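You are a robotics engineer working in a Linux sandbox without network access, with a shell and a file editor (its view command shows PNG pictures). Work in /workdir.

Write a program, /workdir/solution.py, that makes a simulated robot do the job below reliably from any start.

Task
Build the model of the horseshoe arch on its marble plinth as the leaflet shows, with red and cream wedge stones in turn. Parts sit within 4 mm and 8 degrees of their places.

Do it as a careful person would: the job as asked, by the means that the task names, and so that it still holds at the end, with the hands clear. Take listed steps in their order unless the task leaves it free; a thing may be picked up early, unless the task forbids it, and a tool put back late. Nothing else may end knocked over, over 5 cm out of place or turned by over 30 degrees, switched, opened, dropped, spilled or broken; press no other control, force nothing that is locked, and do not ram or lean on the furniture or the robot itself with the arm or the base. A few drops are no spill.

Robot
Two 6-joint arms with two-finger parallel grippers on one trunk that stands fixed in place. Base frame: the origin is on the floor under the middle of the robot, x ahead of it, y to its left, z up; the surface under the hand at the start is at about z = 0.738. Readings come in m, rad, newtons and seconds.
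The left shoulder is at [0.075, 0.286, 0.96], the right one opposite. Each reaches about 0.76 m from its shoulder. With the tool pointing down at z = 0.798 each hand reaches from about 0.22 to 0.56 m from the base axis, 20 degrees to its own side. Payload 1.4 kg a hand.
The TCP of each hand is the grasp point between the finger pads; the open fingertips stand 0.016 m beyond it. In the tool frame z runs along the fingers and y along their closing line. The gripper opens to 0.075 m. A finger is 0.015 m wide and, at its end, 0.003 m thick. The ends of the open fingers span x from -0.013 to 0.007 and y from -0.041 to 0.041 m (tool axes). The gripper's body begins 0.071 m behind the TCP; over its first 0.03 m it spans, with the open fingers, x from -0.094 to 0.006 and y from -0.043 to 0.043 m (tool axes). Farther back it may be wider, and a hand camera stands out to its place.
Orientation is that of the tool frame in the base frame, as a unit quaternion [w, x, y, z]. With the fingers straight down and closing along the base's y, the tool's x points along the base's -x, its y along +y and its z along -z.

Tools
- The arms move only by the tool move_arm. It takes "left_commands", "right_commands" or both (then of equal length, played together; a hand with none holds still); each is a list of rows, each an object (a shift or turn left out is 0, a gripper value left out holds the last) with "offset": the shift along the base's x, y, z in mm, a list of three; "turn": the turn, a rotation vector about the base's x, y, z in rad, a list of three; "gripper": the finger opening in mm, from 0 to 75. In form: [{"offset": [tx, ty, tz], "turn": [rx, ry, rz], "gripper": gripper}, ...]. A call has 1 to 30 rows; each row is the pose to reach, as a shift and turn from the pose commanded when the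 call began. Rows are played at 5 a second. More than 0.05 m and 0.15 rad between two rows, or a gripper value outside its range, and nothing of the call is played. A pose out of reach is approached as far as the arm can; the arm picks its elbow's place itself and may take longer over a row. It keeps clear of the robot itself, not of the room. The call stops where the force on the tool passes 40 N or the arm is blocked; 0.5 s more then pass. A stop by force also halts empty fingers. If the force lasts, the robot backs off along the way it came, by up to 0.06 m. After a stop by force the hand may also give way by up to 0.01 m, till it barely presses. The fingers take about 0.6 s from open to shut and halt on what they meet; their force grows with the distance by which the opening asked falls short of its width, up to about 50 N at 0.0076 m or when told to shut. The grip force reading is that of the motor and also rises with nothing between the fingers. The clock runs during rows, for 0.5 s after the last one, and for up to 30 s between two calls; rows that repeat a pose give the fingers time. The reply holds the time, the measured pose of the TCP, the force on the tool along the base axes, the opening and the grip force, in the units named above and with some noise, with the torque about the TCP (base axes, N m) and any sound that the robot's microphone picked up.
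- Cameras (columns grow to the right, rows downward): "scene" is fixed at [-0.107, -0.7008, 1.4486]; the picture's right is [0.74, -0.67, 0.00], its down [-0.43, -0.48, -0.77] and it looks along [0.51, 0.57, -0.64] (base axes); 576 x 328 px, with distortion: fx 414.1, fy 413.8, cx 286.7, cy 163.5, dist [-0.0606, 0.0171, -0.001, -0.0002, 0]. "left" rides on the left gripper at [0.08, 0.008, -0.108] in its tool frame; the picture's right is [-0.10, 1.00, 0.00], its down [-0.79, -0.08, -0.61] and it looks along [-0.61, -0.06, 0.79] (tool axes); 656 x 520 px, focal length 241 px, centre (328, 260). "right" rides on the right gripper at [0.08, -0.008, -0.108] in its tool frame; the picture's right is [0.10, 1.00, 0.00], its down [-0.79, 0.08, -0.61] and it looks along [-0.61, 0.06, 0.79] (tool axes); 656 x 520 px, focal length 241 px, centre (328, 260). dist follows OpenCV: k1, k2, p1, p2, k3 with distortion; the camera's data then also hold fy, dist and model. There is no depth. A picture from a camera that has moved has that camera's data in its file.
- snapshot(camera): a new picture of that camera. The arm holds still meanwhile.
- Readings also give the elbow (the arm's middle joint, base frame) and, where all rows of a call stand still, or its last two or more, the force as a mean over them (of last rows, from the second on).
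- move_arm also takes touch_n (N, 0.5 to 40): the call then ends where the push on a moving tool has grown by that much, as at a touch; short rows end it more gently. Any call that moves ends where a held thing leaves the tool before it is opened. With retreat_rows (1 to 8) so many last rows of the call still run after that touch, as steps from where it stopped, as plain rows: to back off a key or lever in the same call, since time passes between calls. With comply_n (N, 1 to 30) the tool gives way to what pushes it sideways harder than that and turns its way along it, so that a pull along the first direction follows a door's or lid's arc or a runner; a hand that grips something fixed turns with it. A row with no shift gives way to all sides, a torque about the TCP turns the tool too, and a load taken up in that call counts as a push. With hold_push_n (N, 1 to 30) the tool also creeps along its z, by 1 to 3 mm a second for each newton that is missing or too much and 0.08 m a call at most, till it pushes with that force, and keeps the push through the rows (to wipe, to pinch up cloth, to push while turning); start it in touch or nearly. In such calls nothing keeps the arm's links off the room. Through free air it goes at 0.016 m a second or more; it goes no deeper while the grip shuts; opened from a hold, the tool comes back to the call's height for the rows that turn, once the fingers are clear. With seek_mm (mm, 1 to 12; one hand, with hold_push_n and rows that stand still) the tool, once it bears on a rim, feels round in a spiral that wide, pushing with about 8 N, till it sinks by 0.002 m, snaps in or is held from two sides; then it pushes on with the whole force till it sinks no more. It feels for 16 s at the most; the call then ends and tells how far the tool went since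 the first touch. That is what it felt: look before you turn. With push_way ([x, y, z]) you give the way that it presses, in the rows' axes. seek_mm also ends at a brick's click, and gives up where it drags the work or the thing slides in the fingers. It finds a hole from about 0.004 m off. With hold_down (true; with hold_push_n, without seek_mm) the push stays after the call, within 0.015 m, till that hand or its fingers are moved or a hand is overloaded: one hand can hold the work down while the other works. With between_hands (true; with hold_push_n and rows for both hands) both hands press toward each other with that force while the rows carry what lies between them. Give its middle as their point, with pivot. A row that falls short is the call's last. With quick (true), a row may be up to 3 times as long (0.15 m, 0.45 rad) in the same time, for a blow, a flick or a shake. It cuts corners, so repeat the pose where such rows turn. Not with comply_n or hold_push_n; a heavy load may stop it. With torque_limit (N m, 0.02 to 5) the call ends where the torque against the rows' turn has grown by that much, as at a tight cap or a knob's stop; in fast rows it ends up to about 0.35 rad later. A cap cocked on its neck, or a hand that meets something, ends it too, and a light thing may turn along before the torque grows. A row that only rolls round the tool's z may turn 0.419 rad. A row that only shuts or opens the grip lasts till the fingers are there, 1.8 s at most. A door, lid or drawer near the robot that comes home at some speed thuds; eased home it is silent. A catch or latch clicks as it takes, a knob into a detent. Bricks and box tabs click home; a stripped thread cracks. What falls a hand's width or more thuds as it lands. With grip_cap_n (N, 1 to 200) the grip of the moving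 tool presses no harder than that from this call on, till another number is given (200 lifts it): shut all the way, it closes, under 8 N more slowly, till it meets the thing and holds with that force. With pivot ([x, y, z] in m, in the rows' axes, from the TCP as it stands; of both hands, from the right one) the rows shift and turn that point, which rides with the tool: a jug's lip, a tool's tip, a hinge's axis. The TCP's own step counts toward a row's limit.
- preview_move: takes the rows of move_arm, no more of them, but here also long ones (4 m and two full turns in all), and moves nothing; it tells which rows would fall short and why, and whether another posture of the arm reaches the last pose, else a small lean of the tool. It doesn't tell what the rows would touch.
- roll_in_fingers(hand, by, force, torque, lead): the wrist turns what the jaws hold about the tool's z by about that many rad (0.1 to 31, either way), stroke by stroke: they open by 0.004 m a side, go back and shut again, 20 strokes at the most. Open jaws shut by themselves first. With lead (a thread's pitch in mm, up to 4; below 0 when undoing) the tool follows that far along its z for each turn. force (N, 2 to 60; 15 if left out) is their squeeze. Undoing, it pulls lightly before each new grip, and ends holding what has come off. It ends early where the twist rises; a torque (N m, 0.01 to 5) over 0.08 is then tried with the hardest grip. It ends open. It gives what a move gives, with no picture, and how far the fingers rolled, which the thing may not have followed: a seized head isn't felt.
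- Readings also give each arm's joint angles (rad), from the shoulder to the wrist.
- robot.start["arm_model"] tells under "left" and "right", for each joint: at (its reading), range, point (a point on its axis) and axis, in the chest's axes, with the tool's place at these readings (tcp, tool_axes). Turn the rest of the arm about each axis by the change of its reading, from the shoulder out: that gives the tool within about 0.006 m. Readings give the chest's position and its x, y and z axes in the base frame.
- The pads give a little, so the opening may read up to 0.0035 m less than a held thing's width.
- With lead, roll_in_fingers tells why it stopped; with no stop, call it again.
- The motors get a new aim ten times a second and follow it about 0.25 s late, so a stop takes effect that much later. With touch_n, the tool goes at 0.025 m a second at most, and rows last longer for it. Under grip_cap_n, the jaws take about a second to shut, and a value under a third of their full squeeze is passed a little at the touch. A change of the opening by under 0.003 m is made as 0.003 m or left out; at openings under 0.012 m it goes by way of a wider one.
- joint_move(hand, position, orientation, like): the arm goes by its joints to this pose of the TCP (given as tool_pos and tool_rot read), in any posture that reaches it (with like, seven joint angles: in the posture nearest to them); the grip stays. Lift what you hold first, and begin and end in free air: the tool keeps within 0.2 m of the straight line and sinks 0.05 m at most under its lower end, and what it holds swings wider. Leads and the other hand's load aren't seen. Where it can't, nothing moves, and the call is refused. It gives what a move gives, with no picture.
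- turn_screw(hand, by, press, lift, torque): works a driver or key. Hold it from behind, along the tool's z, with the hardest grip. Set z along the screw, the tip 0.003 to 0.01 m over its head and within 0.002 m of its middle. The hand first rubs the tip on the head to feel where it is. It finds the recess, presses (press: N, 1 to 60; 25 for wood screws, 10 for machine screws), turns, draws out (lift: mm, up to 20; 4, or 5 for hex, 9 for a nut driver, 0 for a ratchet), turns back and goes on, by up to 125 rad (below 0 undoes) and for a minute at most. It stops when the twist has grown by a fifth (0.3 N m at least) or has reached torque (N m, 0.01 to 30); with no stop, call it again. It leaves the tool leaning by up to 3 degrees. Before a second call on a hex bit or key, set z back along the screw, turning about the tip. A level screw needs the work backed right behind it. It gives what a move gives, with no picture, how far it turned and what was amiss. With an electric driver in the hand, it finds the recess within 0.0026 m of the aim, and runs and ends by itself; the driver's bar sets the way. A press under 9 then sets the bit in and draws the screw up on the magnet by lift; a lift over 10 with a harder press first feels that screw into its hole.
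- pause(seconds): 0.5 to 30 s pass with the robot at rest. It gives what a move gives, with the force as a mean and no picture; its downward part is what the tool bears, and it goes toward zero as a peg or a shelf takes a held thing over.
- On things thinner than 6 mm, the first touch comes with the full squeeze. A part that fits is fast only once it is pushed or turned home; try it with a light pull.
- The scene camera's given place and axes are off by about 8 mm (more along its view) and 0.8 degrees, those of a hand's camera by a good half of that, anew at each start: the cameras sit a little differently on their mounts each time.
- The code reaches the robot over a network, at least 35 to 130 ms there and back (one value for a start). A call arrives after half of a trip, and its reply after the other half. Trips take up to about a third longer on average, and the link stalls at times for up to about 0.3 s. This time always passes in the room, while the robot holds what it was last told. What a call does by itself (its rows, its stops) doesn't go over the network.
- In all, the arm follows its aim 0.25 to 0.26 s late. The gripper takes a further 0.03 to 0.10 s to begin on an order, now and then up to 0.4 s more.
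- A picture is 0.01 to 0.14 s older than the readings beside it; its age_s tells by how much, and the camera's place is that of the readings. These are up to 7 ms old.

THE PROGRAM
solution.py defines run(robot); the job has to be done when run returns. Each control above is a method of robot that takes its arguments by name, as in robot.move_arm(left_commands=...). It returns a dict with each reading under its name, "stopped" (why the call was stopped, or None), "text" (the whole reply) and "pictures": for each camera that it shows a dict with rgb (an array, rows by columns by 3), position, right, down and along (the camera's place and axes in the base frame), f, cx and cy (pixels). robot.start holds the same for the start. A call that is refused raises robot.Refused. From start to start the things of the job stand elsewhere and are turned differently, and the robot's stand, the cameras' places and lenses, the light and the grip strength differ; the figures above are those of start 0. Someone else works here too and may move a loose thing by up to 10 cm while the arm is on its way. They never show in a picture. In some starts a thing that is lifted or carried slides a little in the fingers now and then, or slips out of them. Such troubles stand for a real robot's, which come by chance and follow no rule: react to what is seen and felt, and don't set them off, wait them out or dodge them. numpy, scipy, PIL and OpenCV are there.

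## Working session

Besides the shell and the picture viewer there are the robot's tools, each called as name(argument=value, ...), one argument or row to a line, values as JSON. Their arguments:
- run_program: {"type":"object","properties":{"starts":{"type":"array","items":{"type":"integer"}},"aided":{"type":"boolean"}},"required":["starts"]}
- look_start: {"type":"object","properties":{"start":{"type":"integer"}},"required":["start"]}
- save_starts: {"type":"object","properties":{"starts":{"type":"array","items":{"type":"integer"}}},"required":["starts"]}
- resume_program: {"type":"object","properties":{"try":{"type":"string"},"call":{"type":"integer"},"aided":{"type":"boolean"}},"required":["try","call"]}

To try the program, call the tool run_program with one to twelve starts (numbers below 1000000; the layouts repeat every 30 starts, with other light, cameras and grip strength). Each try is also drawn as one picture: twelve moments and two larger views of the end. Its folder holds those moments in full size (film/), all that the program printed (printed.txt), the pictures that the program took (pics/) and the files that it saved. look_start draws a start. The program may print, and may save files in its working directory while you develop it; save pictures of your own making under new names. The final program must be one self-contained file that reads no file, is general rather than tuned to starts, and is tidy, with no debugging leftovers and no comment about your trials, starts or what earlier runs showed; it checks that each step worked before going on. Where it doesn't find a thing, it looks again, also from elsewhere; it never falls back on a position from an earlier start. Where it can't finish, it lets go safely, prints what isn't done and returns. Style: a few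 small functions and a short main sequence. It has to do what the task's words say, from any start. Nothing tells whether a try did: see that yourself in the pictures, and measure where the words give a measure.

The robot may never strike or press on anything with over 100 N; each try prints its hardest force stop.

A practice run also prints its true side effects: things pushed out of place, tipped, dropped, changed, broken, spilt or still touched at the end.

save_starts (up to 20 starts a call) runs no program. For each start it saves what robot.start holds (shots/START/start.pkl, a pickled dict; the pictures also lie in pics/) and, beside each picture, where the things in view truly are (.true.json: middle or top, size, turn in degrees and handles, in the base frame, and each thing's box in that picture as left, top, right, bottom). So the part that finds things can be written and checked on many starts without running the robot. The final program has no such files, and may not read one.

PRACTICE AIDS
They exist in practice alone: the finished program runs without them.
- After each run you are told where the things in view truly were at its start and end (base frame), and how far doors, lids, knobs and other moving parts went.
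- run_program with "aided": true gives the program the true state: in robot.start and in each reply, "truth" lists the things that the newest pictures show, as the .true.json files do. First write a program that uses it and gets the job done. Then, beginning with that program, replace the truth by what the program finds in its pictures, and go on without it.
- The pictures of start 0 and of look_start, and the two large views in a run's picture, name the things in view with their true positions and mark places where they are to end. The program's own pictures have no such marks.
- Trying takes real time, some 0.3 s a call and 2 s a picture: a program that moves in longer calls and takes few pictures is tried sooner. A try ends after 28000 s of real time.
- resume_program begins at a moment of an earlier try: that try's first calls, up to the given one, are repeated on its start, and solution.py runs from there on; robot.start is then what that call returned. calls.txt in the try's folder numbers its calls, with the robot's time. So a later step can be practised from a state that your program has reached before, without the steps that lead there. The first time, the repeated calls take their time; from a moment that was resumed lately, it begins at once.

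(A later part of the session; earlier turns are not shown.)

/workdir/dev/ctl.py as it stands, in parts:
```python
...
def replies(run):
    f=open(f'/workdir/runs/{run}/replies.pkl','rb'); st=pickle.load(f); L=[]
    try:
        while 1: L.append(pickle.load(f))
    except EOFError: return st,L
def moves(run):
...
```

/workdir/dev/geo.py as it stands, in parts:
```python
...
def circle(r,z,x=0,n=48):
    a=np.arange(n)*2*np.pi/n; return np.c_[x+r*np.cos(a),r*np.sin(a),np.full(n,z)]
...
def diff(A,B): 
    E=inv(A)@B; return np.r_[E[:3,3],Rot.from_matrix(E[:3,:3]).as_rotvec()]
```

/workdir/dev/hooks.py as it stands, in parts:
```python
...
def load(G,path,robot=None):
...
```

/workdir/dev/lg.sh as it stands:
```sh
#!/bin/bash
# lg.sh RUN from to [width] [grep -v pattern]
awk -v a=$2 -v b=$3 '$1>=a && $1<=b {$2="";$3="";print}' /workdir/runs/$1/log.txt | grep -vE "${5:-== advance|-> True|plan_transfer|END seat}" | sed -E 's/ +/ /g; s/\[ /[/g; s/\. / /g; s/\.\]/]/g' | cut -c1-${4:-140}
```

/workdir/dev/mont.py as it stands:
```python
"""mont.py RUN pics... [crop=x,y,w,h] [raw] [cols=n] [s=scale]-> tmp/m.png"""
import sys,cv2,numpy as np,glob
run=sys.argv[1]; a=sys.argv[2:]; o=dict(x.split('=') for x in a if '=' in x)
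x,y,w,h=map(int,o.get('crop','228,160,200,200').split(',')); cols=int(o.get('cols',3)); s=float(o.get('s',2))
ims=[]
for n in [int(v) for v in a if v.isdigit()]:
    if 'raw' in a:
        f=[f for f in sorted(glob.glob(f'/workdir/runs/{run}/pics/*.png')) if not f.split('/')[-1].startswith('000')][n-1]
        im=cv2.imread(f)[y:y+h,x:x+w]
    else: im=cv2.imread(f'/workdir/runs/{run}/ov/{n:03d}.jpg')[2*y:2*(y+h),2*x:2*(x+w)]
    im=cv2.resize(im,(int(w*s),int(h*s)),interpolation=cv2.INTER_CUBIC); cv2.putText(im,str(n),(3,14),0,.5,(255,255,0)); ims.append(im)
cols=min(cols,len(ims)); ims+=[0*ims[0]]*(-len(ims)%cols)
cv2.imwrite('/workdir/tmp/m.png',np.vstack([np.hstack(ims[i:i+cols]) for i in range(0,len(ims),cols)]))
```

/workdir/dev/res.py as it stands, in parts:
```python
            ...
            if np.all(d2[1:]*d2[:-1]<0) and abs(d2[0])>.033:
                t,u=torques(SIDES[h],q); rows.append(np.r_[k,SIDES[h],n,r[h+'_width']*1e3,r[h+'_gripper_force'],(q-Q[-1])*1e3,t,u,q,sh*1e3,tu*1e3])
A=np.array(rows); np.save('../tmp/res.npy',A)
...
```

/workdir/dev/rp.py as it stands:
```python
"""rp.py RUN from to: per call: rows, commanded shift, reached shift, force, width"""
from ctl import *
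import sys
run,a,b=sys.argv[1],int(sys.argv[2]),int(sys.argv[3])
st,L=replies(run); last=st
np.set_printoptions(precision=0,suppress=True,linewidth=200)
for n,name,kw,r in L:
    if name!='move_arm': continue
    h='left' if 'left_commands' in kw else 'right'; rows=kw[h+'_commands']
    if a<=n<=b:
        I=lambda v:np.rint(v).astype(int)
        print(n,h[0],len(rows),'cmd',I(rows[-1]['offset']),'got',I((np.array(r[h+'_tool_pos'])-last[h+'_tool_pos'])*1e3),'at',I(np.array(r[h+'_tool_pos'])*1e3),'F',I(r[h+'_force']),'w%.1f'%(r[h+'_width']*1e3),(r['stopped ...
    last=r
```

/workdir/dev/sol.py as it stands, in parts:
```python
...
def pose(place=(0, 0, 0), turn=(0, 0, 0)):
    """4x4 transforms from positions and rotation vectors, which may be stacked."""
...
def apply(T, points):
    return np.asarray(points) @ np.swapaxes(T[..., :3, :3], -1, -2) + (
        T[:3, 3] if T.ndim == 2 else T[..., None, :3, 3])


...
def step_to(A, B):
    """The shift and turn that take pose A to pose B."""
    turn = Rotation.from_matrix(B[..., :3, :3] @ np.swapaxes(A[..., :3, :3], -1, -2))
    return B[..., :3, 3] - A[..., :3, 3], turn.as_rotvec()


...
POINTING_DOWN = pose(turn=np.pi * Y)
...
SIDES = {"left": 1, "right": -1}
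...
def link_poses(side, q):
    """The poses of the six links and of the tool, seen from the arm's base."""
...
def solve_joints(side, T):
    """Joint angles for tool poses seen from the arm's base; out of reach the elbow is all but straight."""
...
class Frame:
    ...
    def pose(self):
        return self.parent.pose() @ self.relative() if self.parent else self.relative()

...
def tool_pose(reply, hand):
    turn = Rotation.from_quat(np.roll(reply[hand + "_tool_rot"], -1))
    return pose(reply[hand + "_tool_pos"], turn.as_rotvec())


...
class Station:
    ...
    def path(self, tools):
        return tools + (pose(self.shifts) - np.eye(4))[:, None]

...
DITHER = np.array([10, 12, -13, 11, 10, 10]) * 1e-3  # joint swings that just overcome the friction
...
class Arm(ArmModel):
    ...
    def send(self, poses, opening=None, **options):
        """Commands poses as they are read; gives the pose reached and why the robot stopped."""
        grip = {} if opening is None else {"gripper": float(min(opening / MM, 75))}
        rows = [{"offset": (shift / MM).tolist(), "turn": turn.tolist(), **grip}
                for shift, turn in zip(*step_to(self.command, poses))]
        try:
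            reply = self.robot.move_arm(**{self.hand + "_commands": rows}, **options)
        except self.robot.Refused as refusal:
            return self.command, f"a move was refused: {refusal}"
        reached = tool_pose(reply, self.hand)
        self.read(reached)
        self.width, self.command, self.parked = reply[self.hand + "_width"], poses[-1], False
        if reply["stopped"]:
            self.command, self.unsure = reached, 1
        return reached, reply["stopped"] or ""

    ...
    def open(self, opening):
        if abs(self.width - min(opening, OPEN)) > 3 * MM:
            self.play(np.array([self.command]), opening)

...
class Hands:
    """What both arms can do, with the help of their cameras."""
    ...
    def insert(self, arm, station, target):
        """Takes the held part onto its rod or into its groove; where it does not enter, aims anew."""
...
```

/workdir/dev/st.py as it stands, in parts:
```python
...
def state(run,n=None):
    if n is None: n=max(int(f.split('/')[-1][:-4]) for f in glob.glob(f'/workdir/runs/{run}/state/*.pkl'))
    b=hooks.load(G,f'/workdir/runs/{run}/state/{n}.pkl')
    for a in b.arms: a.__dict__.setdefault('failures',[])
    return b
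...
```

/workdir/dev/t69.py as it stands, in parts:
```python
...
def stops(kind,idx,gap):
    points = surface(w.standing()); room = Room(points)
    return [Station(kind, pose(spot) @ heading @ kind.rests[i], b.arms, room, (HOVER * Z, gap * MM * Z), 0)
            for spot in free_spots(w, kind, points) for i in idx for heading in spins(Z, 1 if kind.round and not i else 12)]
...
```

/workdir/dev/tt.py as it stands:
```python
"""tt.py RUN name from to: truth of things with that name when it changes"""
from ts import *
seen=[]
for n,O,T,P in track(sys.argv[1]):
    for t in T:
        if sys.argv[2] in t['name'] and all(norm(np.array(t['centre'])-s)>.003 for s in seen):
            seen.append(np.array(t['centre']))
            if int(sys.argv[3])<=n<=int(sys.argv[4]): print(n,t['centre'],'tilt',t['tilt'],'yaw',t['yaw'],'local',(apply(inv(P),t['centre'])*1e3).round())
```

```bash
cd /workdir/dev; export OMP_NUM_THREADS=1; ./lg.sh 019_start62 464 502 175; python ts.py 019_start62 440 740
```

```text
465 pic176 l off [2.2 -0.8 -4 ] [5 -4 -10] w43.7 n18 mar 0.71/0.3 tym 1.14/0.9 red 0.82/0.6
465 arch s8[-1.,-0.5,0.9]0m112 s9[-2.,-0.6,0.9]0m82
465 -> [[St(red [336 18 751]) St(red [536 158 918])] [402]]
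465 pick St(red [336 18 751]) 402 left tilt 28 grip [-5 0 11] w30 cost 2.1 q [44 33 117 6 77 -26]
467 pic177 l off [4.6 0.5 0.3] [-2 -0 -7] w43.7 n18 mar 0.55/0.2 red 0.84/1.0 sha 0.70/0.7
470 pic178 l off [1.4 0.1 -2.4] [-2 2 -11] w43.7 n18 mar 0.58/0.2 red 0.84/1.0 red 0.90/0.7
472 pic179 l off [0.9 0.8 -2.1] [2 6 -11] w43.7 n18 mar 0.61/0.2 red 0.82/1.0 red 0.90/0.7
475 pic180 l off [0.9 2.2 -4.2] [1 5 -11] w29.6 n18 mar 0.59/0.2 red 0.94/0.8 sha 0.67/0.8 load [-0.4 0 -0 -2.3 6.1 -6.3]
475 -> [[St(red [337 19 789]) St(red [536 158 918])] [600]]
475 place St(red [536 158 918]) 600 left tilt 28 grip [2.9 0 9.7] w30 cost 5.3 q [21 47 51 69 116 59]
477 pic181 l off [2.6 1 1.3] [4 -7 -11] w29.6 n18 red 0.80/0.8 spr 0.79/0.2 load [-0.3 0.1 -0 -3.3 2.9 -6.1]
479 pic182 l off [2.5 -0.2 -2.8] [1 -0 -9] w29.6 n18 red 0.89/0.3 tym 0.72/0.5 load [-0.3 0 -0.1 -2.7 3.4 -5.7]
481 pic183 l off [2.2 0.3 -1.9] [2 -1 -7] w29.6 n18 red 0.77/0.3 tym 0.71/0.5 load [1.4 0.2 1.4 -2.1 5.7 -4.6]
481 advance_to left [0 0 1] [700 611 368] 0.0013
483 pic184 l off [7.2 3.7 -0.5] [9 -12 -2] w29.6 n18 red 0.94/0.2 tym 0.77/0.5 load [1.3 0.2 1.5 -1.8 5.7 -4.5]
485 pic185 l off [5.1 2.9 -0.3] [9 -6 -5] w29.6 n18 red 0.96/0.2 tym 0.72/0.5 load [1.3 0.2 1.4 -1.6 5.8 -4.4]
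487 pic186 l off [5.6 3.5 0.1] [8 -9 -2] w29.6 n18 red 0.96/0.2 tym 0.73/0.5 load [1.3 0.2 1.5 -1.5 6.1 -4.4]
487 -> False
489 pic187 l off [4.4 -0.4 0.7] [5 -6 -10] w29.6 n18 red 0.86/0.5 tym 0.69/0.5 load [1.1 0.1 1.7 0.9 8.7 -1.1]
491 pic188 l off [3.1 -0.9 -0.8] [2 -5 -13] w29.6 n18 red 0.86/0.5 tym 0.74/0.5 load [1.2 0.1 1.6 2.5 5.9 -0.8]
491 advance_to left [0 0 1] [700 611 368] 0.0013
493 pic189 l off [4.2 2.2 1.4] [7 -10 -8] w29.6 n18 red 0.93/0.2 tym 0.74/0.5 load [1.2 0.1 1.6 2.8 5.8 -0.7]
495 pic190 l off [4.1 2.7 -0.4] [8 -7 -6] w29.6 n18 tym 0.73/0.5 cre 0.70/1.0 load [1.2 0.1 1.6 2.8 5.8 -0.7]
497 pic191 l off [4.5 3.2 0 ] [10 -11 -3] w29.6 n18 tym 0.76/0.5 cre 0.71/1.0 load [1.2 0.1 1.6 2.8 5.8 -0.7]
497 -> False
499 pic192 l off [3.7 -0.6 0.2] [4 -6 -11] w29.6 n18 red 0.87/0.5 tym 0.71/0.5 load [1.1 0.1 1.7 3.3 9.2 0.2]
501 pic193 l off [3.1 0.5 -2.8] [5 -1 -9] w29.6 n18 red 0.82/0.3 tym 0.75/0.5 load [1.2 0.1 1.6 3.9 9.9 0.4]
501 advance_to left [1 -1 1] [700 611 368] 0.0013
@454 s9(6,2,4)y-3 @458 s9(-1,1,1)y-2 @463 s9(-1,1,1) @479 s10(-13,3,4)y3 @481 s10(-14,2,2)y1 @483 s10(-10,3,1)t-1 @485 s10(-7,2,1)t-1y1 @493 s10(-6,2,3)t-1 @495 s10(-6,2,1)y1 @501 s10(-14,4,3)y2 @503 s10(-8,3,1)t-1y1 @509 s10(-12,3,1)y1 @511 s10(-9,2,1)t-1y-1 @513 s10(-5,2,1)t-1 @517 s10(-12,5,4)y1 @521 s10(-8,4,2)t-1y1 @525 s10(-13,2,3)y2 @527 s10(-13,2,7) @529 s10(-7,2,1)t-1y1 @531 s10(-4,2,1)t-1y1 @539 s10(-12,4,6) @543 s10(-7,4,1)t-1 @545 s10(-4,2,3)t-1y2 @547 s10(-2,2,1)t-1y3 @549 s10(-12,4,5)y1 @551 s10(-12,4,3)y2 @553 s10(-7,3,1)t-1y1 @559 s10(-12,4,4)y2 @561 s10(-8,4,1)y1 @565 s10(-12,3,6)y1 @567 s10(-14,2,4)y1 @569 s10(-7,3,1)t-1 @577 s10(-12,5,6) @579 s10(-8,6,2)t-1y-1 @583 s10(-14,1,5)t-1y1 @585 s10(-13,2,1)t-1y2 @587 s10(-7,2,2)t-1y-1 @589 s10(-5,2,1)t-1 @591 s10(-4,2,2)t-1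 @597 s10(-12,3,2)y3 @599 s10(-12,4,6) @601 s10(-4,2,1)y2 @607 s10(-13,3,6)y1 @609 s10(-12,3,2)y2 @611 s10(-7,3,1)t-1 @613 s10(-5,2,2)t-1y2 @615 s10(-4,2,1)t-1y2 @617 s10(-12,4,2)y4 @619 s10(-13,5,5)y2 @621 s10(-8,4,1)t-1y1 @625 s10(-12,1,5)y3 @627 s10(-12,3,4)y1 @629 s10(-4,2,2)y1 @637 s10(-13,5,2)y4 @639 s10(-7,6,2)t-1y1 @643 s10(-13,0,3)y3 @645 s10(-13,2,6)y1 @647 s10(-5,0,2)t-1y2 @651 s10(-3,2,1)t-1y1 @657 s10(-12,3,4)y2 @661 s10(-6,2,2)t-1y2 @667 s10(-12,4,6)y1 @669 s10(-12,4,2)y2 @671 s10(-7,4,1)t-1 @675 s10(-11,4,3)t-1y3 @677 s10(-11,5,5)y2 @679 s10(-7,4,2)t-1 @683 s10(-13,2,4)t-1y2 @685 s10(-12,3,2)y3 @687 s10(-7,3,1)t-1 @689 s10(-4,2,2)t-1y1 @691 s10(-2,2,1)t-1y1 @693 s10(-12,5,4)t-1y2 @695 s10(-12,5,2)y3 @697 s10(-8,6,1)t-1 @701 s10(-12,1,5)t-1y2 @703 s10(-12,1,3)t-1y2 @705 s10(-4,1,2)t-1y2 @707 s10(-2,2,1)t-1y1 
```

```bash
cd /workdir/dev; export OMP_NUM_THREADS=1; cat > rs.py <<'E'
from ctl import *
for a in sys.argv[1:]:
    run,hand=a.split(':'); st,L=replies(run); stops=[n for n,name,kw,r in L if r.get('stopped') and hand+'_commands' in kw]; print(run,hand,stops)
    D=[]
    for n,h,Q,q,r in moves(run):
        if h==hand and n>stops[0]:
            a,b=link_poses(SIDES[h],np.array([Q[-1],q]))[:,-1]; sh,tu=step_to(a,b); d2=np.diff(Q[-13:,5],2)
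            if len(Q)>13 and np.all(d2[1:]*d2[:-1]<0) and abs(d2[0])>.033 and r[h+'_gripper_force']<8: D.append(np.r_[n,sh*1e3,tu*1e3])
    D=np.array(D); print(D[:3]); print('median',np.median(D,0))
E
python rs.py 019_start62:left 019_start67:left 019_start67:right 2>&1 | tail -20; ./lg.sh 019_start62 236 330 110 | grep " l off" | cut -c1-60 | head -30
cat > /workdir/solution.py <<'E'
import sys; sys.path.insert(0,'/workdir/dev')
from sol import *
np.set_printoptions(precision=1,suppress=True,linewidth=200)
def run(robot):
    b=Hands(robot); arm=b.arms[0]
    for p,t in (((.3,.25,1.0),-.3),((.4,.3,1.05),-.6),((.33,.2,.98),-.1),((.33,.2,.98),-.1)):
        T=pose(p,t*Y)@POINTING_DOWN; q=solve_joints(1,inv(arm.socket)@T)
        r=robot.joint_move(hand='left',position=list(p),orientation=np.roll(Rotation.from_matrix(T[:3,:3]).as_quat(),1).tolist(),like=np.insert(q,2,0).tolist())
        print(r['time'],'arrive',np.array(step_to(T,tool_pose(r,'left'))).ravel()*1e3,q*100,np.array(r['left_joint angles'])*100,[l for l in r['text'].split('\n') if not l.startswith(('right','chest','left_','time'))])
        arm.command=T
        sw=np.linspace(1,0,14)*(-1)**np.arange(14)
        for i in range(2):
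            got,_=arm.send(arm.socket@link_poses(1,q+np.outer(sw*(-1)**i,DITHER))[:,-1]); print('   settle',np.array(step_to(T,got)).ravel()*1e3)
    r=robot.preview_move(left_commands=[{'offset':[0,0,0]}]); print(r['text'])
    r=robot.preview_move(left_commands=[{'offset':[0,0,0]},{'offset':[-200,100,-150]}]); print(r['text'])
E
```

```text
019_start62 left []
Traceback (most recent call last):
  File "/workdir/dev/rs.py", line 6, in <module>
    if h==hand and n>stops[0]:
                     ~~~~~^^^
IndexError: list index out of range
268 pic94 l off [3.6 1.2 3.5] [2 -3 -7] w55.2 n18 cap 0.72/1
271 pic95 l off [2.3 -0.6 -1.6] [6 -3 -8] w55.2 n18 cap 0.55
273 pic96 l off [1.5 0.3 -3.3] [6 -0 -9] w55.2 n18 cap 0.55/
276 pic97 l off [-0.4 -0.9 -6.8] [2 7 -8] w40.9 n18 cap 0.59
278 pic98 l off [1.3 -0.7 5.1] [1 -10 -3] w40.9 n18 mar 0.83
280 pic99 l off [2 -0.5 -1 ] [0 -3 -11] w40.9 n18 mar 0.80/0
282 pic100 l off [1.7 -2.1 -2.7] [3 -2 -9] w40.9 n18 mar 0.8
284 pic101 l off [3.1 -1.6 7.5] [-7 -19 -9] w40.9 n18 mar 0.
286 pic102 l off [3.4 -1.8 8.3] [-7 -21 -11] w40.9 n18 mar 0
290 pic103 l off [6 -3.2 3 ] [8 -8 -18] w40.9 n18 mar 0.64/0
295 pic104 l off [0.4 -1.2 -5.4] [3 6 -10] w54.8 n18 mar 0.6
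297 pic105 l off [1 0.4 -0.1] [-0 -8 -8] w54.8 n18 mar 0.61/
300 pic106 l off [2.4 -0.5 -3.1] [3 -1 -11] w54.8 n18 mar 0.
302 pic107 l off [0.7 -0.9 -1.7] [-2 1 -8] w54.8 n18 mar 0.5
305 pic108 l off [-0.8 -0.3 -5.7] [0 4 -13] w40.7 n18 mar 0.
307 pic109 l off [2.6 1.4 -4.7] [1 1 -16] w40.7 n18 mar 0.70
309 pic110 l off [2.3 -0.2 -0.3] [1 -5 -11] w40.7 n18 mar 0.
311 pic111 l off [2.3 -0.9 -0.8] [-1 -5 -9] w40.7 n18 mar 0.
313 pic112 l off [1 -0.2 0.2] [1 -1 -9] w40.7 n18 mar 0.77/0
315 pic113 l off [1 -0.1 0.4] [0 -1 -10] w40.7 n18 mar 0.74/
320 pic114 l off [1.4 -0 -5.4] [2 4 -11] w54.8 n18 mar 0.80/
322 pic115 l off [2.8 -2.6 0.9] [-2 -8 -17] w43.9 n18 mar 0.
325 pic116 l off [1.4 -0.6 -1.4] [0 -4 -11] w43.9 n18 mar 0.
328 pic117 l off [0.5 -0.5 -4.8] [1 5 -11] w29.8 n18 mar 0.6
330 pic118 l off [2.6 1.9 -2.9] [4 3 -11] w29.8 n18 mar 0.75
```

run_program(
  starts=[0],
  aided=true,
)

```text
start 0: the program ran to its end; ended at 31 s after 14 calls; force stops 0; side effects: none; picture: runs/020_start0/film.png
truly, at the start (base frame, m): marble plinth middle [0.475, -0.041, 0.818], turned 88.0 degrees; column foot middle [0.228, 0.153, 0.746], turned -4.0 degrees; column shaft middle [0.297, -0.111, 0.773], turned -164.0 degrees; column capital middle [0.319, 0.173, 0.75], turned 177.0 degrees; springer block middle [0.588, 0.163, 0.756], turned 98.0 degrees; column foot middle [0.558, -0.441, 0.746], turned -87.0 degrees; column shaft middle [0.418, -0.517, 0.773], turned -31.0 degrees; column capital middle [0.407, -0.227, 0.75], turned -112.0 degrees; springer block middle [0.375, -0.37, 0.756], turned -90.0 degrees; tympanum panel middle [0.506, 0.279, 0.782], turned 20.0 degrees; red wedge stone middle [0.243, 0.079, 0.751], turned -70.0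 degrees; cream wedge stone middle [0.338, -0.203, 0.751], turned -78.0 degrees; red wedge stone middle [0.481, 0.166, 0.751], turned -64.0 degrees; cream wedge stone middle [0.337, -0.277, 0.751], turned -79.0 degrees; red wedge stone middle [0.361, -0.052, 0.751], turned -58.0 degrees; cream wedge stone middle [0.387, 0.066, 0.751], turned -92.0 degrees
truly, at the end (base frame, m): marble plinth middle [0.475, -0.041, 0.818], turned 88.0 degrees; column foot middle [0.228, 0.153, 0.746], turned -4.0 degrees; column shaft middle [0.297, -0.111, 0.773], turned -164.0 degrees; column capital middle [0.319, 0.173, 0.75], turned 177.0 degrees; springer block middle [0.588, 0.163, 0.756], turned 98.0 degrees; column foot middle [0.558, -0.441, 0.746], turned -87.0 degrees; column shaft middle [0.418, -0.517, 0.773], turned -31.0 degrees; column capital middle [0.407, -0.227, 0.75], turned -112.0 degrees; springer block middle [0.375, -0.37, 0.756], turned -90.0 degrees; tympanum panel middle [0.506, 0.279, 0.782], turned 20.0 degrees; red wedge stone middle [0.243, 0.079, 0.751], turned -70.0 degrees; cream wedge stone middle [0.338, -0.203, 0.751], turned -78.0 degrees; red wedge stone middle [0.481, 0.166, 0.751], turned -64.0 degrees; cream wedge stone middle [0.337, -0.277, 0.751], turned -79.0 degrees; red wedge stone middle [0.361, -0.052, 0.751], turned -58.0 degrees; cream wedge stone middle [0.387, 0.066, 0.751], turned -92.0 degrees
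1.1 arrive [ 0.7 -0.9  0.3 -4.  -1.  -0.6] [ 21.1 -20.7 192.1 113.4 163.3  20.2] [ 21.3 -20.6   0.  191.8 113.3 163.2  20.6] []
   settle [ 0.4  0.  -0.2 -2.3  0.9  1.7]
   settle [ 0.3  0.  -0.3 -2.   2.9 -0.3]
8.7 arrive [-0.9  0.  -0.8 -1.2  5.2  3.8] [ -0.  -10.1 171.   93.2 157.1  -0. ] [  0.  -10.1   0.  171.2  93.4 157.1   0.3] []
   settle [-0.3 -0.2 -0.9 -0.7  5.2 -4.4]
   settle [-0.4  0.2  0.7 -1.9 -3.  -0.6]
16.4 arrive [-0.1 -0.1 -0.4 -5.8 -2.  -4.3] [ 32.5  13.  167.4 124.3 160.3  32.3] [ 32.3  12.6   0.  168.1 123.6 159.9  31.8] []
   settle [ 0.   0.7 -0.2  2.  -0.   0.1]
   settle [ 0.2 -0.1 -0.3 -0.1 -0.   2. ]
23.9 arrive [ 0.2 -0.1 -0.3 -2.1 -0.   1.9] [ 32.5  13.  167.4 124.3 160.3  32.3] [ 32.5  13.1   0.  167.6 124.1 160.2  32.5] []
   settle [-0.6 -0.6 -0.9 -0.1  4.   2. ]
   settle [-0.6  0.1 -0.8  2.1  4.  -1.9]
every row is in reach
left hand would fall short: row 2 (row 2: the arm would meet the robot's body; short by 0.12 m and 0.0 rad; no clear posture reaches the last pose from here)
```

```bash
cd /workdir/dev; export OMP_NUM_THREADS=1; ./lg.sh 019_start66 509 532 165 | uniq | head -32; python ts.py 019_start66 505 560; echo; ./lg.sh 019_start71 0 70 100 | grep -v pic | head -40; grep -n "forget" ../runs/019_start71/log.txt | awk '{printf "%s %s%s%s; ",$2,$6,$7,$8}' | cut -c1-900
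```

```text
511 pic193 r off [-2.4 -0.9 -3.7] [-9 11 1] w29.5 n18 mar 0.83/0.3 red 0.77/0.7 sha 0.56/0.5 load [-0 -0 0.2 3.6 -6.9 -1.5]
511 -> [[St(red [324 -105 787]) St(red [458 -37 980])] [1201]]
511 place St(red [458 -37 980]) 1201 right tilt 48 grip [5.5 -0 11.2] w30 cost 6.0 q [22 31 70 51 49 -46]
513 pic194 r off [-0.1 1.2 -2.1] [-5 4 -2] w29.5 n18 red 0.83/0.7 cre 0.85/0.6 load [0 -0 0 3.6 -4.8 -1.1]
515 pic195 r off [-0.6 1.2 -0.9] [-2 2 -0] w29.5 n18 red 0.68/0.5 cre 0.86/0.6 load [0 -0 0 3.1 -4.2 -0.3]
517 pic196 r off [-0.2 0.7 -1.4] [-1 2 2] w29.5 n18 mar 0.54/0.0 red 0.77/0.4 cre 0.86/0.6 LOW red[446 -82] load [-5.3 -0.1 -10.1 4 -9.6 -1.1]
519 !! SETBACK the red wedge stone slid in the fingers
519 PRINT Setback: the red wedge stone slid in the fingers
519 -> [[St(red [456 -40 1037]) St(red [326 -191 751]) St(red [458 -37 980])] [1201 1074]]
519 place St(red [326 -191 751]) 1201 right tilt 33 grip [-1.5 0.1 0.4] w30 cost 3.1 q [-4 39 125 22 56 83]
521 pic197 r off [-1.2 1.8 3.7] [4 -7 11] w29.5 n18 mar 0.68/0.3 red 0.76/0.7 sha 0.67/0.5 load [0.2 -0 -0.3 5.9 -5.3 -1.3]
521 !! SETBACK the red wedge stone slid in the fingers
521 PRINT Setback: the red wedge stone slid in the fingers
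521 -> [[St(red [325 -179 789]) St(red [458 -37 980])] [1201]]
521 place St(red [458 -37 980]) 1201 right tilt 48 grip [5 -0 11] w30 cost 7.8 q [22 31 70 51 49 -46]
524 pic198 r off [-1.6 -1.9 2.9] [2 3 2] w29.5 n18 red 0.83/0.7 cre 0.83/0.6 load [0.2 -0 -0.4 5.6 -3.7 -0.2]
526 pic199 r off [0.4 0.6 -2.9] [-1 2 0] w29.5 n18 red 0.67/0.3 cre 0.87/0.6 load [0.2 -0.1 -0.4 4.1 -1.9 0 ]
528 pic200 r off [-0.8 0.7 -0.8] [-0 0 0] w29.5 n18 red 0.73/0.3 cre 0.90/0.6 load [0.1 -0.1 -0.5 4.1 -4.3 0.2]
530 !! SETBACK the plinth was moved
530 PRINT Setback: the plinth was moved
530 -> [[St(red [455 -35 1033]) St(red [458 -37 980])] [1201]]
530 place St(red [458 -37 980]) 1201 right tilt 48 grip [4.9 -0.1 10.8] w30 cost 9.8 q [22 31 70 50 49 -46]
530 !! SETBACK the plinth was moved
530 PRINT Setback: the plinth was moved
530 -> [[St(red [455 -35 1033]) St(red [458 -37 980])] [1201]]
530 place St(red [458 -37 980]) 1201 right tilt 48 grip [4.9 -0.1 10.8] w30 cost 11.8 q [22 31 70 50 49 -46]
530 !! SETBACK the plinth was moved
530 PRINT Setback: the plinth was moved
530 -> [[St(red [455 -35 1033]) St(red [458 -37 980])] [1201]]
530 place St(red [458 -37 980]) 1201 right tilt 48 grip [4.9 -0.1 10.8] w30 cost 13.8 q [22 31 70 50 49 -46]
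530 !! SETBACK the plinth was moved
530 PRINT Setback: the plinth was moved
@515 s17(0,-1,10) 

0 survey
0 look_at [500 10 738] [left]
3 find_plinth
3 look_at [435 116 808] [left]
5 look_at [435 117 808] [left]
7 look_at [435 117 808] [left]
9 look_at [604 223 808] [left]
11 forget cream[605 264]
11 look_at [684 96 808] [left]
13 forget cream[603 -83]
13 look_at [525 350 808] [left]
15 look_at [435 117 808] [left]
17 look_at [435 117 808] [right]
20 look_at [435 117 808] [right]
22 look_at [435 117 808] [right]
24 look_at [545 -345 763]
26 look_at [74 398 763]
28 look_at [323 537 782]
31 look_at [799 -185 763]
34 look_at [328 559 763]
37 look_at [276 5 763]
39 look_at [546 176 763]
41 look_at [770 -439 763]
44 look_at [85 642 763]
47 look_at [545 -345 763]
50 look_at [74 398 763]
52 look_at [799 -185 763]
54 look_at [328 559 763]
57 look_at [276 5 763]
60 forget cream[172 -43]
60 look_at [546 176 763]
62 look_at [770 -439 763]
64 look_at [85 642 763]
67 forget cream[605 264]
67 draw_plinth_near
67 plan_stand [left right]
67 fetch_shut_in
67 -> [[St(foot [298 388 738]) St(foot [397 178 760])] [63]]
11 cream[605.264.]; 13 cream[603.-83.]; 60 cream[172.-43.]; 67 cream[605.264.]; 377 cream[172.-43.]; 417 cream[176.-42.]; 497 cream[176.-43.]; 
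```

```bash
cd /workdir/dev; export OMP_NUM_THREADS=1; ./lg.sh 019_start71 20 60 110 | grep "pic.* r " | head -8; python mont.py 019_start71 11 16 19 23 crop=0,0,656,380 s=.9 cols=2
```

```text
20 pic9 r off [4.2 -2.9 -5.2] [8 -31 32] w75.0 n17 mar 0.72/1.0 red 0.69/0.9 red 0.53/0.9 LOW leaflet[661 46]
22 pic10 r off [-1.9 1.7 3.9] [3 2 1] w75.0 n17 mar 0.70/1.0 red 0.79/0.2 red 0.63/0.8
24 pic11 r off [0.8 -0.4 -2.6] [-15 4 4] w75.0 n17 mar 0.60/1.0 red 0.70/0.7 cre 0.76/1.0 LOW leaflet[660 45] 
26 pic12 r off [0.3 0.9 1.6] [-2 -10 7] w75.0 n17 foo 0.69/1.0 red 0.61/1.0
28 pic13 r off [2.6 0 1.2] [-1 -2 -11] w75.0 n18 sha 0.63/1.0 foo 0.74/1.0
34 pic15 r off [-0.6 -1.2 2 ] [3 2 -5] w75.0 n18
44 pic19 r off [-2.1 -1 0.7] [1 4 -3] w75.0 n19
50 pic21 r off [-1.5 -2.5 1.9] [-2 -3 -8] w75.0 n19 mar 0.52/0.4 foo 0.67/1.0 cre 0.77/0.2 LOW leaflet[660 45]
```

View /workdir/tmp/m.png

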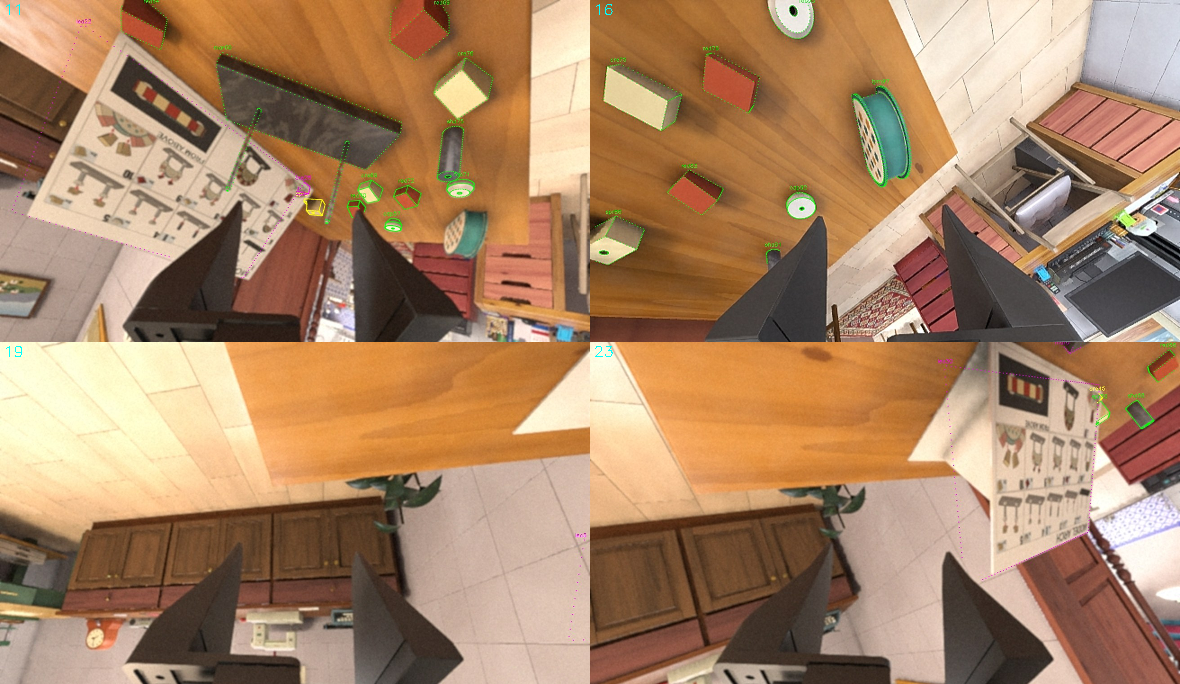

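```bash
cd /workdir/dev; export OMP_NUM_THREADS=1; python - <<'E'
from ctl import *
import glob,json
im=np.full((560,900,3),255,np.uint8); out=[]
for s in range(90):
    T={}
    for f in glob.glob(f'/workdir/shots/{s}/pics/*.true.json'):
        for t in json.load(open(f))['things']: T[t['name'],tuple(t['centre'])]=t
    T=list(T.values()); P=[t for t in T if 'plinth' in t['name']]; L=[t for t in T if 'leaf' in t['name']]
    for t in T:
        cv2.circle(im,(int(450-t['centre'][1]*550),int(555-t['centre'][0]*550)),2,(255,0,0) if t in P else (0,0,255) if t in L else (0,0,0),-1)
    if P and L:
        P=P[0]; L=L[0]; yaw=P['yaw']-180*(P['yaw']>0); A=pose(P['centre'],np.radians(yaw)*Z); l=apply(inv(A),L['centre'])
        out.append((s,yaw+90,(L['yaw']%180)-90,l[0]*100,l[1]*100,L['centre'][0]*100,L['centre'][1]*100))
A=np.array(out); print(len(A)); seen=set()
for a in A:
    if a[0]%30 not in seen or abs(a[2])>12: print(np.rint(a).astype(int).tolist(),end=' '); seen.add(a[0]%30)
for x in np.arange(0,1.01,.2): cv2.line(im,(0,int(555-x*550)),(900,int(555-x*550)),(200,200,200))
for y in np.arange(-.8,.81,.2): cv2.line(im,(int(450-y*550),0),(int(450-y*550),560),(200,200,200))
cv2.imwrite('../tmp/m.png',im)
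E
```

```text
0
```

View /workdir/tmp/m.png

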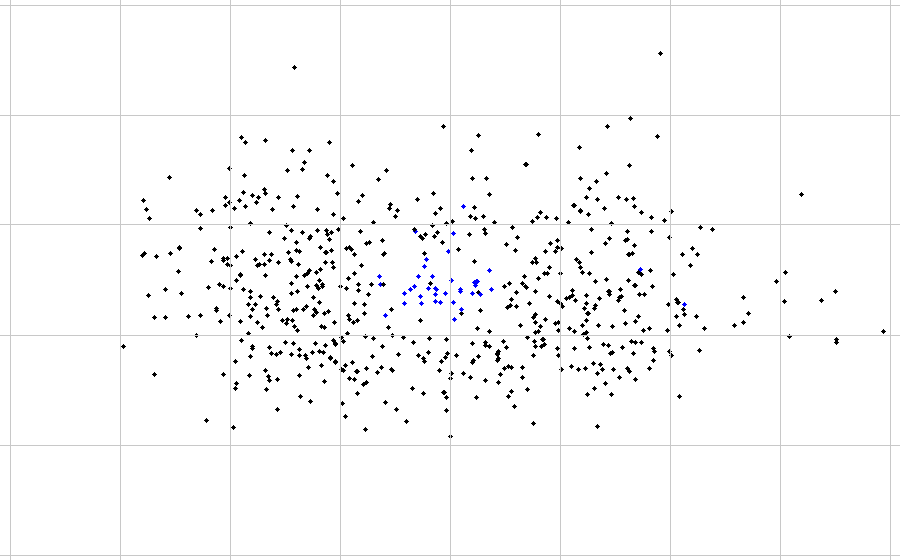

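```bash
cd /workdir/dev; export OMP_NUM_THREADS=1; python - <<'E'
from st import *
out=[]
for s in range(90):
    T={}
    for f in glob.glob(f'/workdir/shots/{s}/pics/*.true.json'):
        for t in json.load(open(f))['things']: T[t['name'],tuple(t['centre'])]=t
    T=list(T.values()); P=[t for t in T if 'plinth' in t['name']][0]; k=(int(P['yaw']%180-90),int(P['centre'][0]*100),int(P['centre'][1]*100))
    if k not in out: out.append(k); print(f'{s}:{k}'.replace(' ',''),end=' ')
print()
for d in sorted(glob.glob('/workdir/runs/019*')):
    w=state(d.split('/')[-1]).world; L=w.leaflet.pose(); P=w.plinth.pose()
    print(d[-2:],'leaflet',(L[:2,3]*100).round(),np.degrees(np.arctan2(L[1,0],L[0,0])).round(),'plinth',(P[:2,3]*100).round(),np.degrees(np.arctan2(P[1,1],P[0,1])).round(),len(w.leaflet.seen_from))
E
python - <<'E'
import cv2,numpy as np
ims=[cv2.resize(cv2.imread(f'/workdir/shots/{s}/pics/000_scene.png'),None,fx=.66,fy=.66,interpolation=cv2.INTER_AREA) for s in (71,62,21,25,28,37,65,74,2)]
cv2.imwrite('/workdir/tmp/m.png',np.vstack([np.hstack(ims[i:i+3]) for i in (0,3,6)]))
E
```

```text
0:(-2,47,-4) 1:(-5,44,-2) 2:(-35,52,4) 3:(6,50,12) 4:(-2,50,5) 5:(5,47,8) 6:(-10,47,-1) 7:(-6,47,2) 8:(-14,49,-5) 9:(-4,46,2) 10:(-8,53,4) 11:(31,43,11) 12:(5,48,4) 13:(5,51,-7) 14:(-40,42,0) 15:(-2,50,3) 16:(1,49,-4) 17:(-7,48,2) 18:(-9,45,0) 19:(8,47,5) 20:(-4,47,-5) 21:(-11,51,-34) 22:(4,47,0) 23:(0,45,5) 24:(6,48,-7) 25:(-2,58,6) 26:(1,46,1) 27:(-3,49,12) 28:(-7,63,-2) 29:(5,48,7) 34:(-2,55,0) 37:(-6,45,-42) 38:(-14,49,-4) 51:(-11,49,-4) 55:(-2,48,6) 57:(-3,48,2) 58:(-7,48,-1) 65:(5,58,0) 74:(-40,49,0) 75:(-2,45,8) 
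60 leaflet [ 66. -12.] -0.0 plinth [48. -3.] -1.0 40
61 leaflet [76. -4.] 4.0 plinth [45. -2.] -5.0 44
62 leaflet [77.  3.] 0.0 plinth [48. 11.] -49.0 45
63 leaflet [74. 22.] -3.0 plinth [47. 12.] 18.0 48
64 leaflet [70.  8.] -7.0 plinth [46.  5.] -1.0 48
66 leaflet [76. -3.] -11.0 plinth [46. -4.] -13.0 49
67 leaflet [73. -3.] 14.0 plinth [42.  2.] -9.0 24
68 leaflet [76. -1.] -5.0 plinth [49. -5.] -15.0 57
69 leaflet [63. 19.] 0.0 plinth [46.  3.] -2.0 69
70 leaflet [77. -0.] 4.0 plinth [49.  5.] 6.0 54
71 leaflet [67.  8.] -5.0 plinth [44. 12.] 32.0 18
72 leaflet [77. -4.] 5.0 plinth [48.  4.] 4.0 43
```

View /workdir/tmp/m.png

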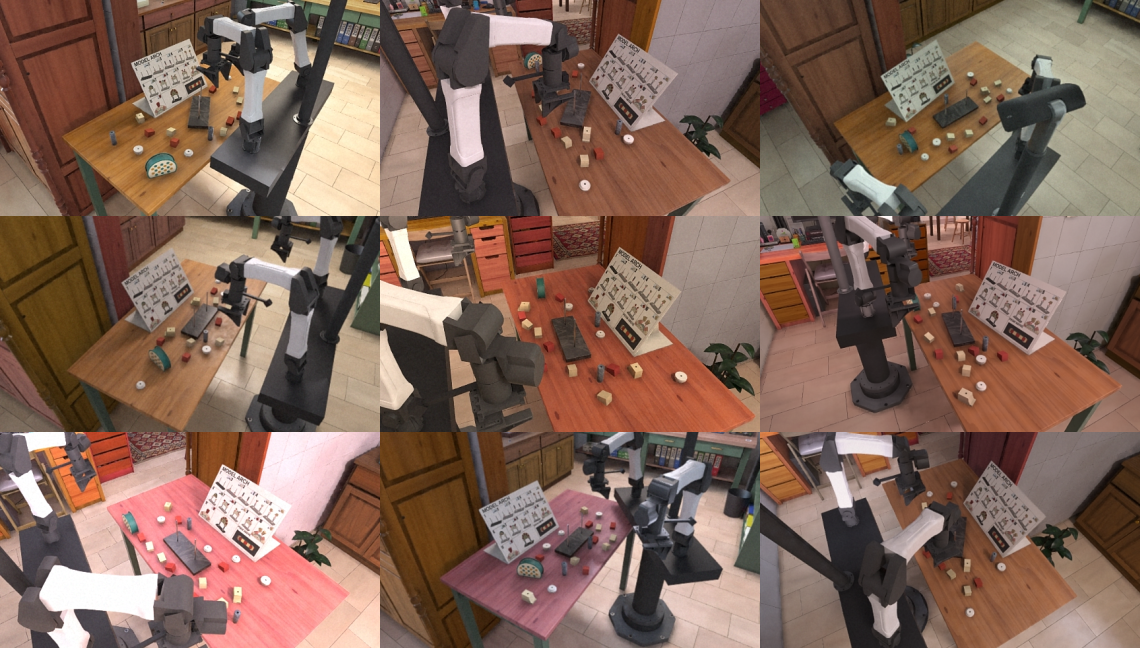

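```bash
cd /workdir/dev; export OMP_NUM_THREADS=1; ./lg.sh 019_start69 445 470 150 | grep -v PRINT| head -24; ./lg.sh 019_start69 536 542 150 | grep -v PRINT; python rp.py 019_start69 538 541; python tt.py 019_start69 red 535 600; echo; ./lg.sh 019_start70 603 625 165; python ts.py 019_start70 560 760
```

```text
446 inspect [right]
446 look_at [458 45 943] [right] [208 44 1008]
448 pic170 r off [0.2 -0.1 -0.3] [8 3 -3] w0.0 n18 mar 0.70/0.2 cre 0.88/0.7 red 0.86/0.6 LOW cream[453 -33] cream[455 6]
448 arch s8[0.6,-1.2,0.7]0m114 s9[2.,-1.9,0.9]0m85 s10[0.2,-0.8,1.,]0m87 s11[2.5,-2.1,-0.,]3m31 s12[1.,-0.6,0.4]1m86 s13[1.1,-2.,-0.2]2m82 s14[0.5,-0.
448 set_aside cream[465 58]
448 -> [[St(cream [465 58 975]) St(cream [355 -278 751])] [649]]
448 pick St(cream [465 58 975]) 649 right tilt 46 grip [0 -0 4] w30 cost 2.3 q [32 38 61 50 54 -41]
450 pic171 r off [-2.8 0.1 4.7] [-6 -5 -1] w43.9 n18 cre 0.76/0.7 red 0.82/0.3 LOW cream[455 6]
450 !! SETBACK the cream wedge stone is not where it was
450 inspect
450 look_at [458 45 943] None [208 44 1008]
452 pic172 r off [1.4 1 -2 ] [-2 11 -2] w43.9 n18 mar 0.65/0.2 cre 0.67/0.8 red 0.90/0.6 LOW cream[453 -33] cream[455 6]
452 arch s8[0.6,-1.1,0.7]1m113 s9[1.9,-2.,,0.9]0m83 s10[-0.,-0.5,0.9]0m81 s11[2.5,-2.1,-0.,]3m31 s12[0.8,-0.3,0.4]1m89 s13[1.1,-1.9,-0.1]3m82 s14[0.4,
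452 set_aside cream[459 57]
452 -> [[St(cream [459 57 976]) St(cream [423 356 751])] [113]]
452 pick St(cream [459 57 976]) 113 left tilt 62 grip [0 0 9] w30 cost 2.4 q [15 27 82 49 30 -64]
455 pic173 l off [0.4 3 -1.7] [9 2 5] w43.4 n18 cre 0.70/0.6 red 0.56/0.6
458 pic174 l off [-1.8 0.2 0.4] [2 -1 -4] w43.4 n18 cre 0.65/0.6 red 0.56/0.6
460 pic175 l off [0.5 0.1 -0.2] [0 -4 -1] w43.4 n18 cre 0.64/0.6 red 0.58/0.6
464 pic176 l off [-2 -2.4 -0.3] [2 1 -3] w29.5 n18 cre 0.47/0.6 red 0.79/0.6 load [0.2 0.2 -0.6 6.1 1.4 -1.3]
464 -> [[St(cream [456 60 1016]) St(cream [423 356 751])] [600]]
464 place St(cream [423 356 751]) 600 left tilt 38 grip [0.3 -0.2 8.6] w30 cost 3.5 q [-33 46 113 24 53 88]
467 pic177 l off [1 -2.5 1.3] [-3 -13 -7] w29.5 n18 mar 0.21/0.1 cre 0.91/0.8 red 0.61/0.4 load [6.6 0 0.7 7.1 0.4 -5 ]
467 !! SETBACK the cream wedge stone slid in the fingers
539 pic201 l off [1.5 1.5 -1.7] [1 3 -2] w29.6 n18 red 0.79/0.8 cre 0.76/0.3 load [0.3 0 1.4 2.1 -5 0 ]
539 -> [[St(red [457 -24 987]) St(red [235 110 751])] [600]]
539 place St(red [235 110 751]) 600 left tilt 3 grip [-0.4 -0 2.7] w30 cost 3.0 q [53 23 132 21 87 -36]
541 forget red[300 56]
541 !! SETBACK the red wedge stone slipped out of the fingers
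541 inspect [tympanum[458 33] red[455 -41] red[461 107] cream[455 -32] cream[462 97]]
541 look_at [459 49 926] None [209 44 1008]
538 l 4 cmd [ 0 -4 16] got [ 0 -4 16] at [ 454  -25 1001] F [ 6 -2  1] w29.6  
540 l 15 cmd [-220  129 -202] got [-156   77 -103] at [298  51 898] F [0 0 0] w0.0 stopped in row 11 (left hand): the held thing left the tool; the commanded pose is now the measured one ['heard: thud, thud, thud']
541 l 1 cmd [0 0 0] got [1 0 0] at [299  51 898] F [ 2  0 -1] w44.2  
551 [0.37, -0.342, 0.75] tilt 80 yaw -2.0 local [374. -65.  13.]

605 pic218 l off [0.5 1 -2.4] [4 7 2] w29.4 n18 mar 0.68/0.4 red 0.82/0.9 sha 0.58/0.1 load [0.6 0.2 0.6 -5.2 17 5.7]
605 -> [[St(red [378 -46 789]) St(red [488 48 980])] [600]]
605 place St(red [488 48 980]) 600 left tilt 55 grip [-7.4 -0.2 13.7] w29 cost 3.7 q [17 27 75 47 40 -53]
607 pic219 l off [-0.5 3.1 3.8] [-7 3 4] w29.4 n18 red 0.90/0.9 cre 0.82/0.6 load [0.6 0.1 0.8 -4.9 14.9 6.3]
609 pic220 l off [-0.6 -0.6 2.3] [-1 0 -1] w29.4 n18 red 0.66/0.5 cre 0.80/0.6 load [0.6 0.1 0.8 -4.8 13.9 6.4]
611 pic221 l off [-0.1 0.8 1 ] [-1 0 -1] w29.4 n18 red 0.71/0.3 cre 0.79/0.6 load [0.6 0.1 0.9 -4.7 14.4 6.7]
611 advance_to left [0 0 3] [0 0 1000] 0.002
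613 pic222 l off [0.6 -0 3.2] [-6 -5 1] w29.4 n18 cre 0.80/0.6 red 0.55/0.6 load [0.6 0.1 0.9 -4.7 14.4 6.7]
615 pic223 l off [0.1 -0.1 4.1] [-7 -3 -4] w29.4 n18 cre 0.74/0.6 red 0.63/0.6 load [0.6 0.1 0.9 -4.7 14.4 6.7]
617 pic224 l off [0.1 -0.4 4.8] [-12 -2 -3] w29.4 n18 cre 0.76/0.6 red 0.64/0.6 load [0.6 0.1 0.9 -4.7 14.4 6.7]
617 -> False
619 pic225 l off [1.1 0.9 -1.5] [-4 2 -0] w29.4 n18 red 0.72/0.3 cre 0.73/0.6 load [0.6 0.1 0.9 -5 14.7 7 ]
621 pic226 l off [-0.3 1 2.2] [-2 -1 -0] w29.4 n18 red 0.76/0.3 cre 0.77/0.6 load [0.6 0.1 0.9 -5.2 14.7 7.1]
621 advance_to left [0 0 3] [0 0 1000] 0.002
623 pic227 l off [0.1 0.1 3.3] [-11 -2 -3] w29.4 n18 cre 0.73/0.6 red 0.69/0.6 load [0.6 0.1 0.9 -5.2 14.7 7.1]
625 pic228 l off [0.2 -0.4 4 ] [-12 -3 -1] w29.4 n18 cre 0.79/0.6 red 0.57/0.6 load [0.6 0.1 0.9 -5.2 14.7 7.1]
@568 s16(-3,0,12)y-2 @575 s16(0,0,-1)y-1 @609 s17(2,0,13)t1 @611 s17(1,0,11)t1 @613 s17(2,1,6)t1 @615 s15(1,-1,-1)y-1 @619 s17(1,2,9)t1 @621 s17(0,1,13)t1 @623 s17(1,1,6)t2 @629 s17(1,2,10)t1 @631 s17(1,4,6)t2 @637 s17(1,0,9)t1 @639 s17(1,0,6)t2y-1 @643 s17(2,1,5)t2y-1 @645 s17(0,4,12)t1 @649 s17(0,4,6)t2 @651 s10(-2,2,0)y-1 @653 s13(2,0,-1)y-1 @655 s17(0,0,11)t1 @657 s17(2,0,5)t2 @667 s17(0,1,11)t1 @669 s17(0,2,7)t2 @673 s17(2,1,6)t2 @675 s17(0,0,12)t1 @677 s17(1,2,6)t2 @683 s17(-1,2,12)t2 @685 s17(1,3,10)t1 @687 s17(0,4,6)t2 @693 s17(0,-1,11)t2 @695 s17(-1,1,14)t2 @697 s17(0,2,6)t2 @701 s17(1,1,5)t2 @703 s17(1,5,12)t2 @707 s17(0,4,6)t2y1 @713 s17(-1,0,13)t2 @715 s17(0,-1,14)t2y1 @717 s17(1,1,6)t2 @719 s12(-1,1,-1)y-2 @727 s17(2,3,14)t2y2 @731 s17(0,1,7)t2y2 @736 s14(0,0,-2)y-1 s17(0,0,-1)y-1 
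```

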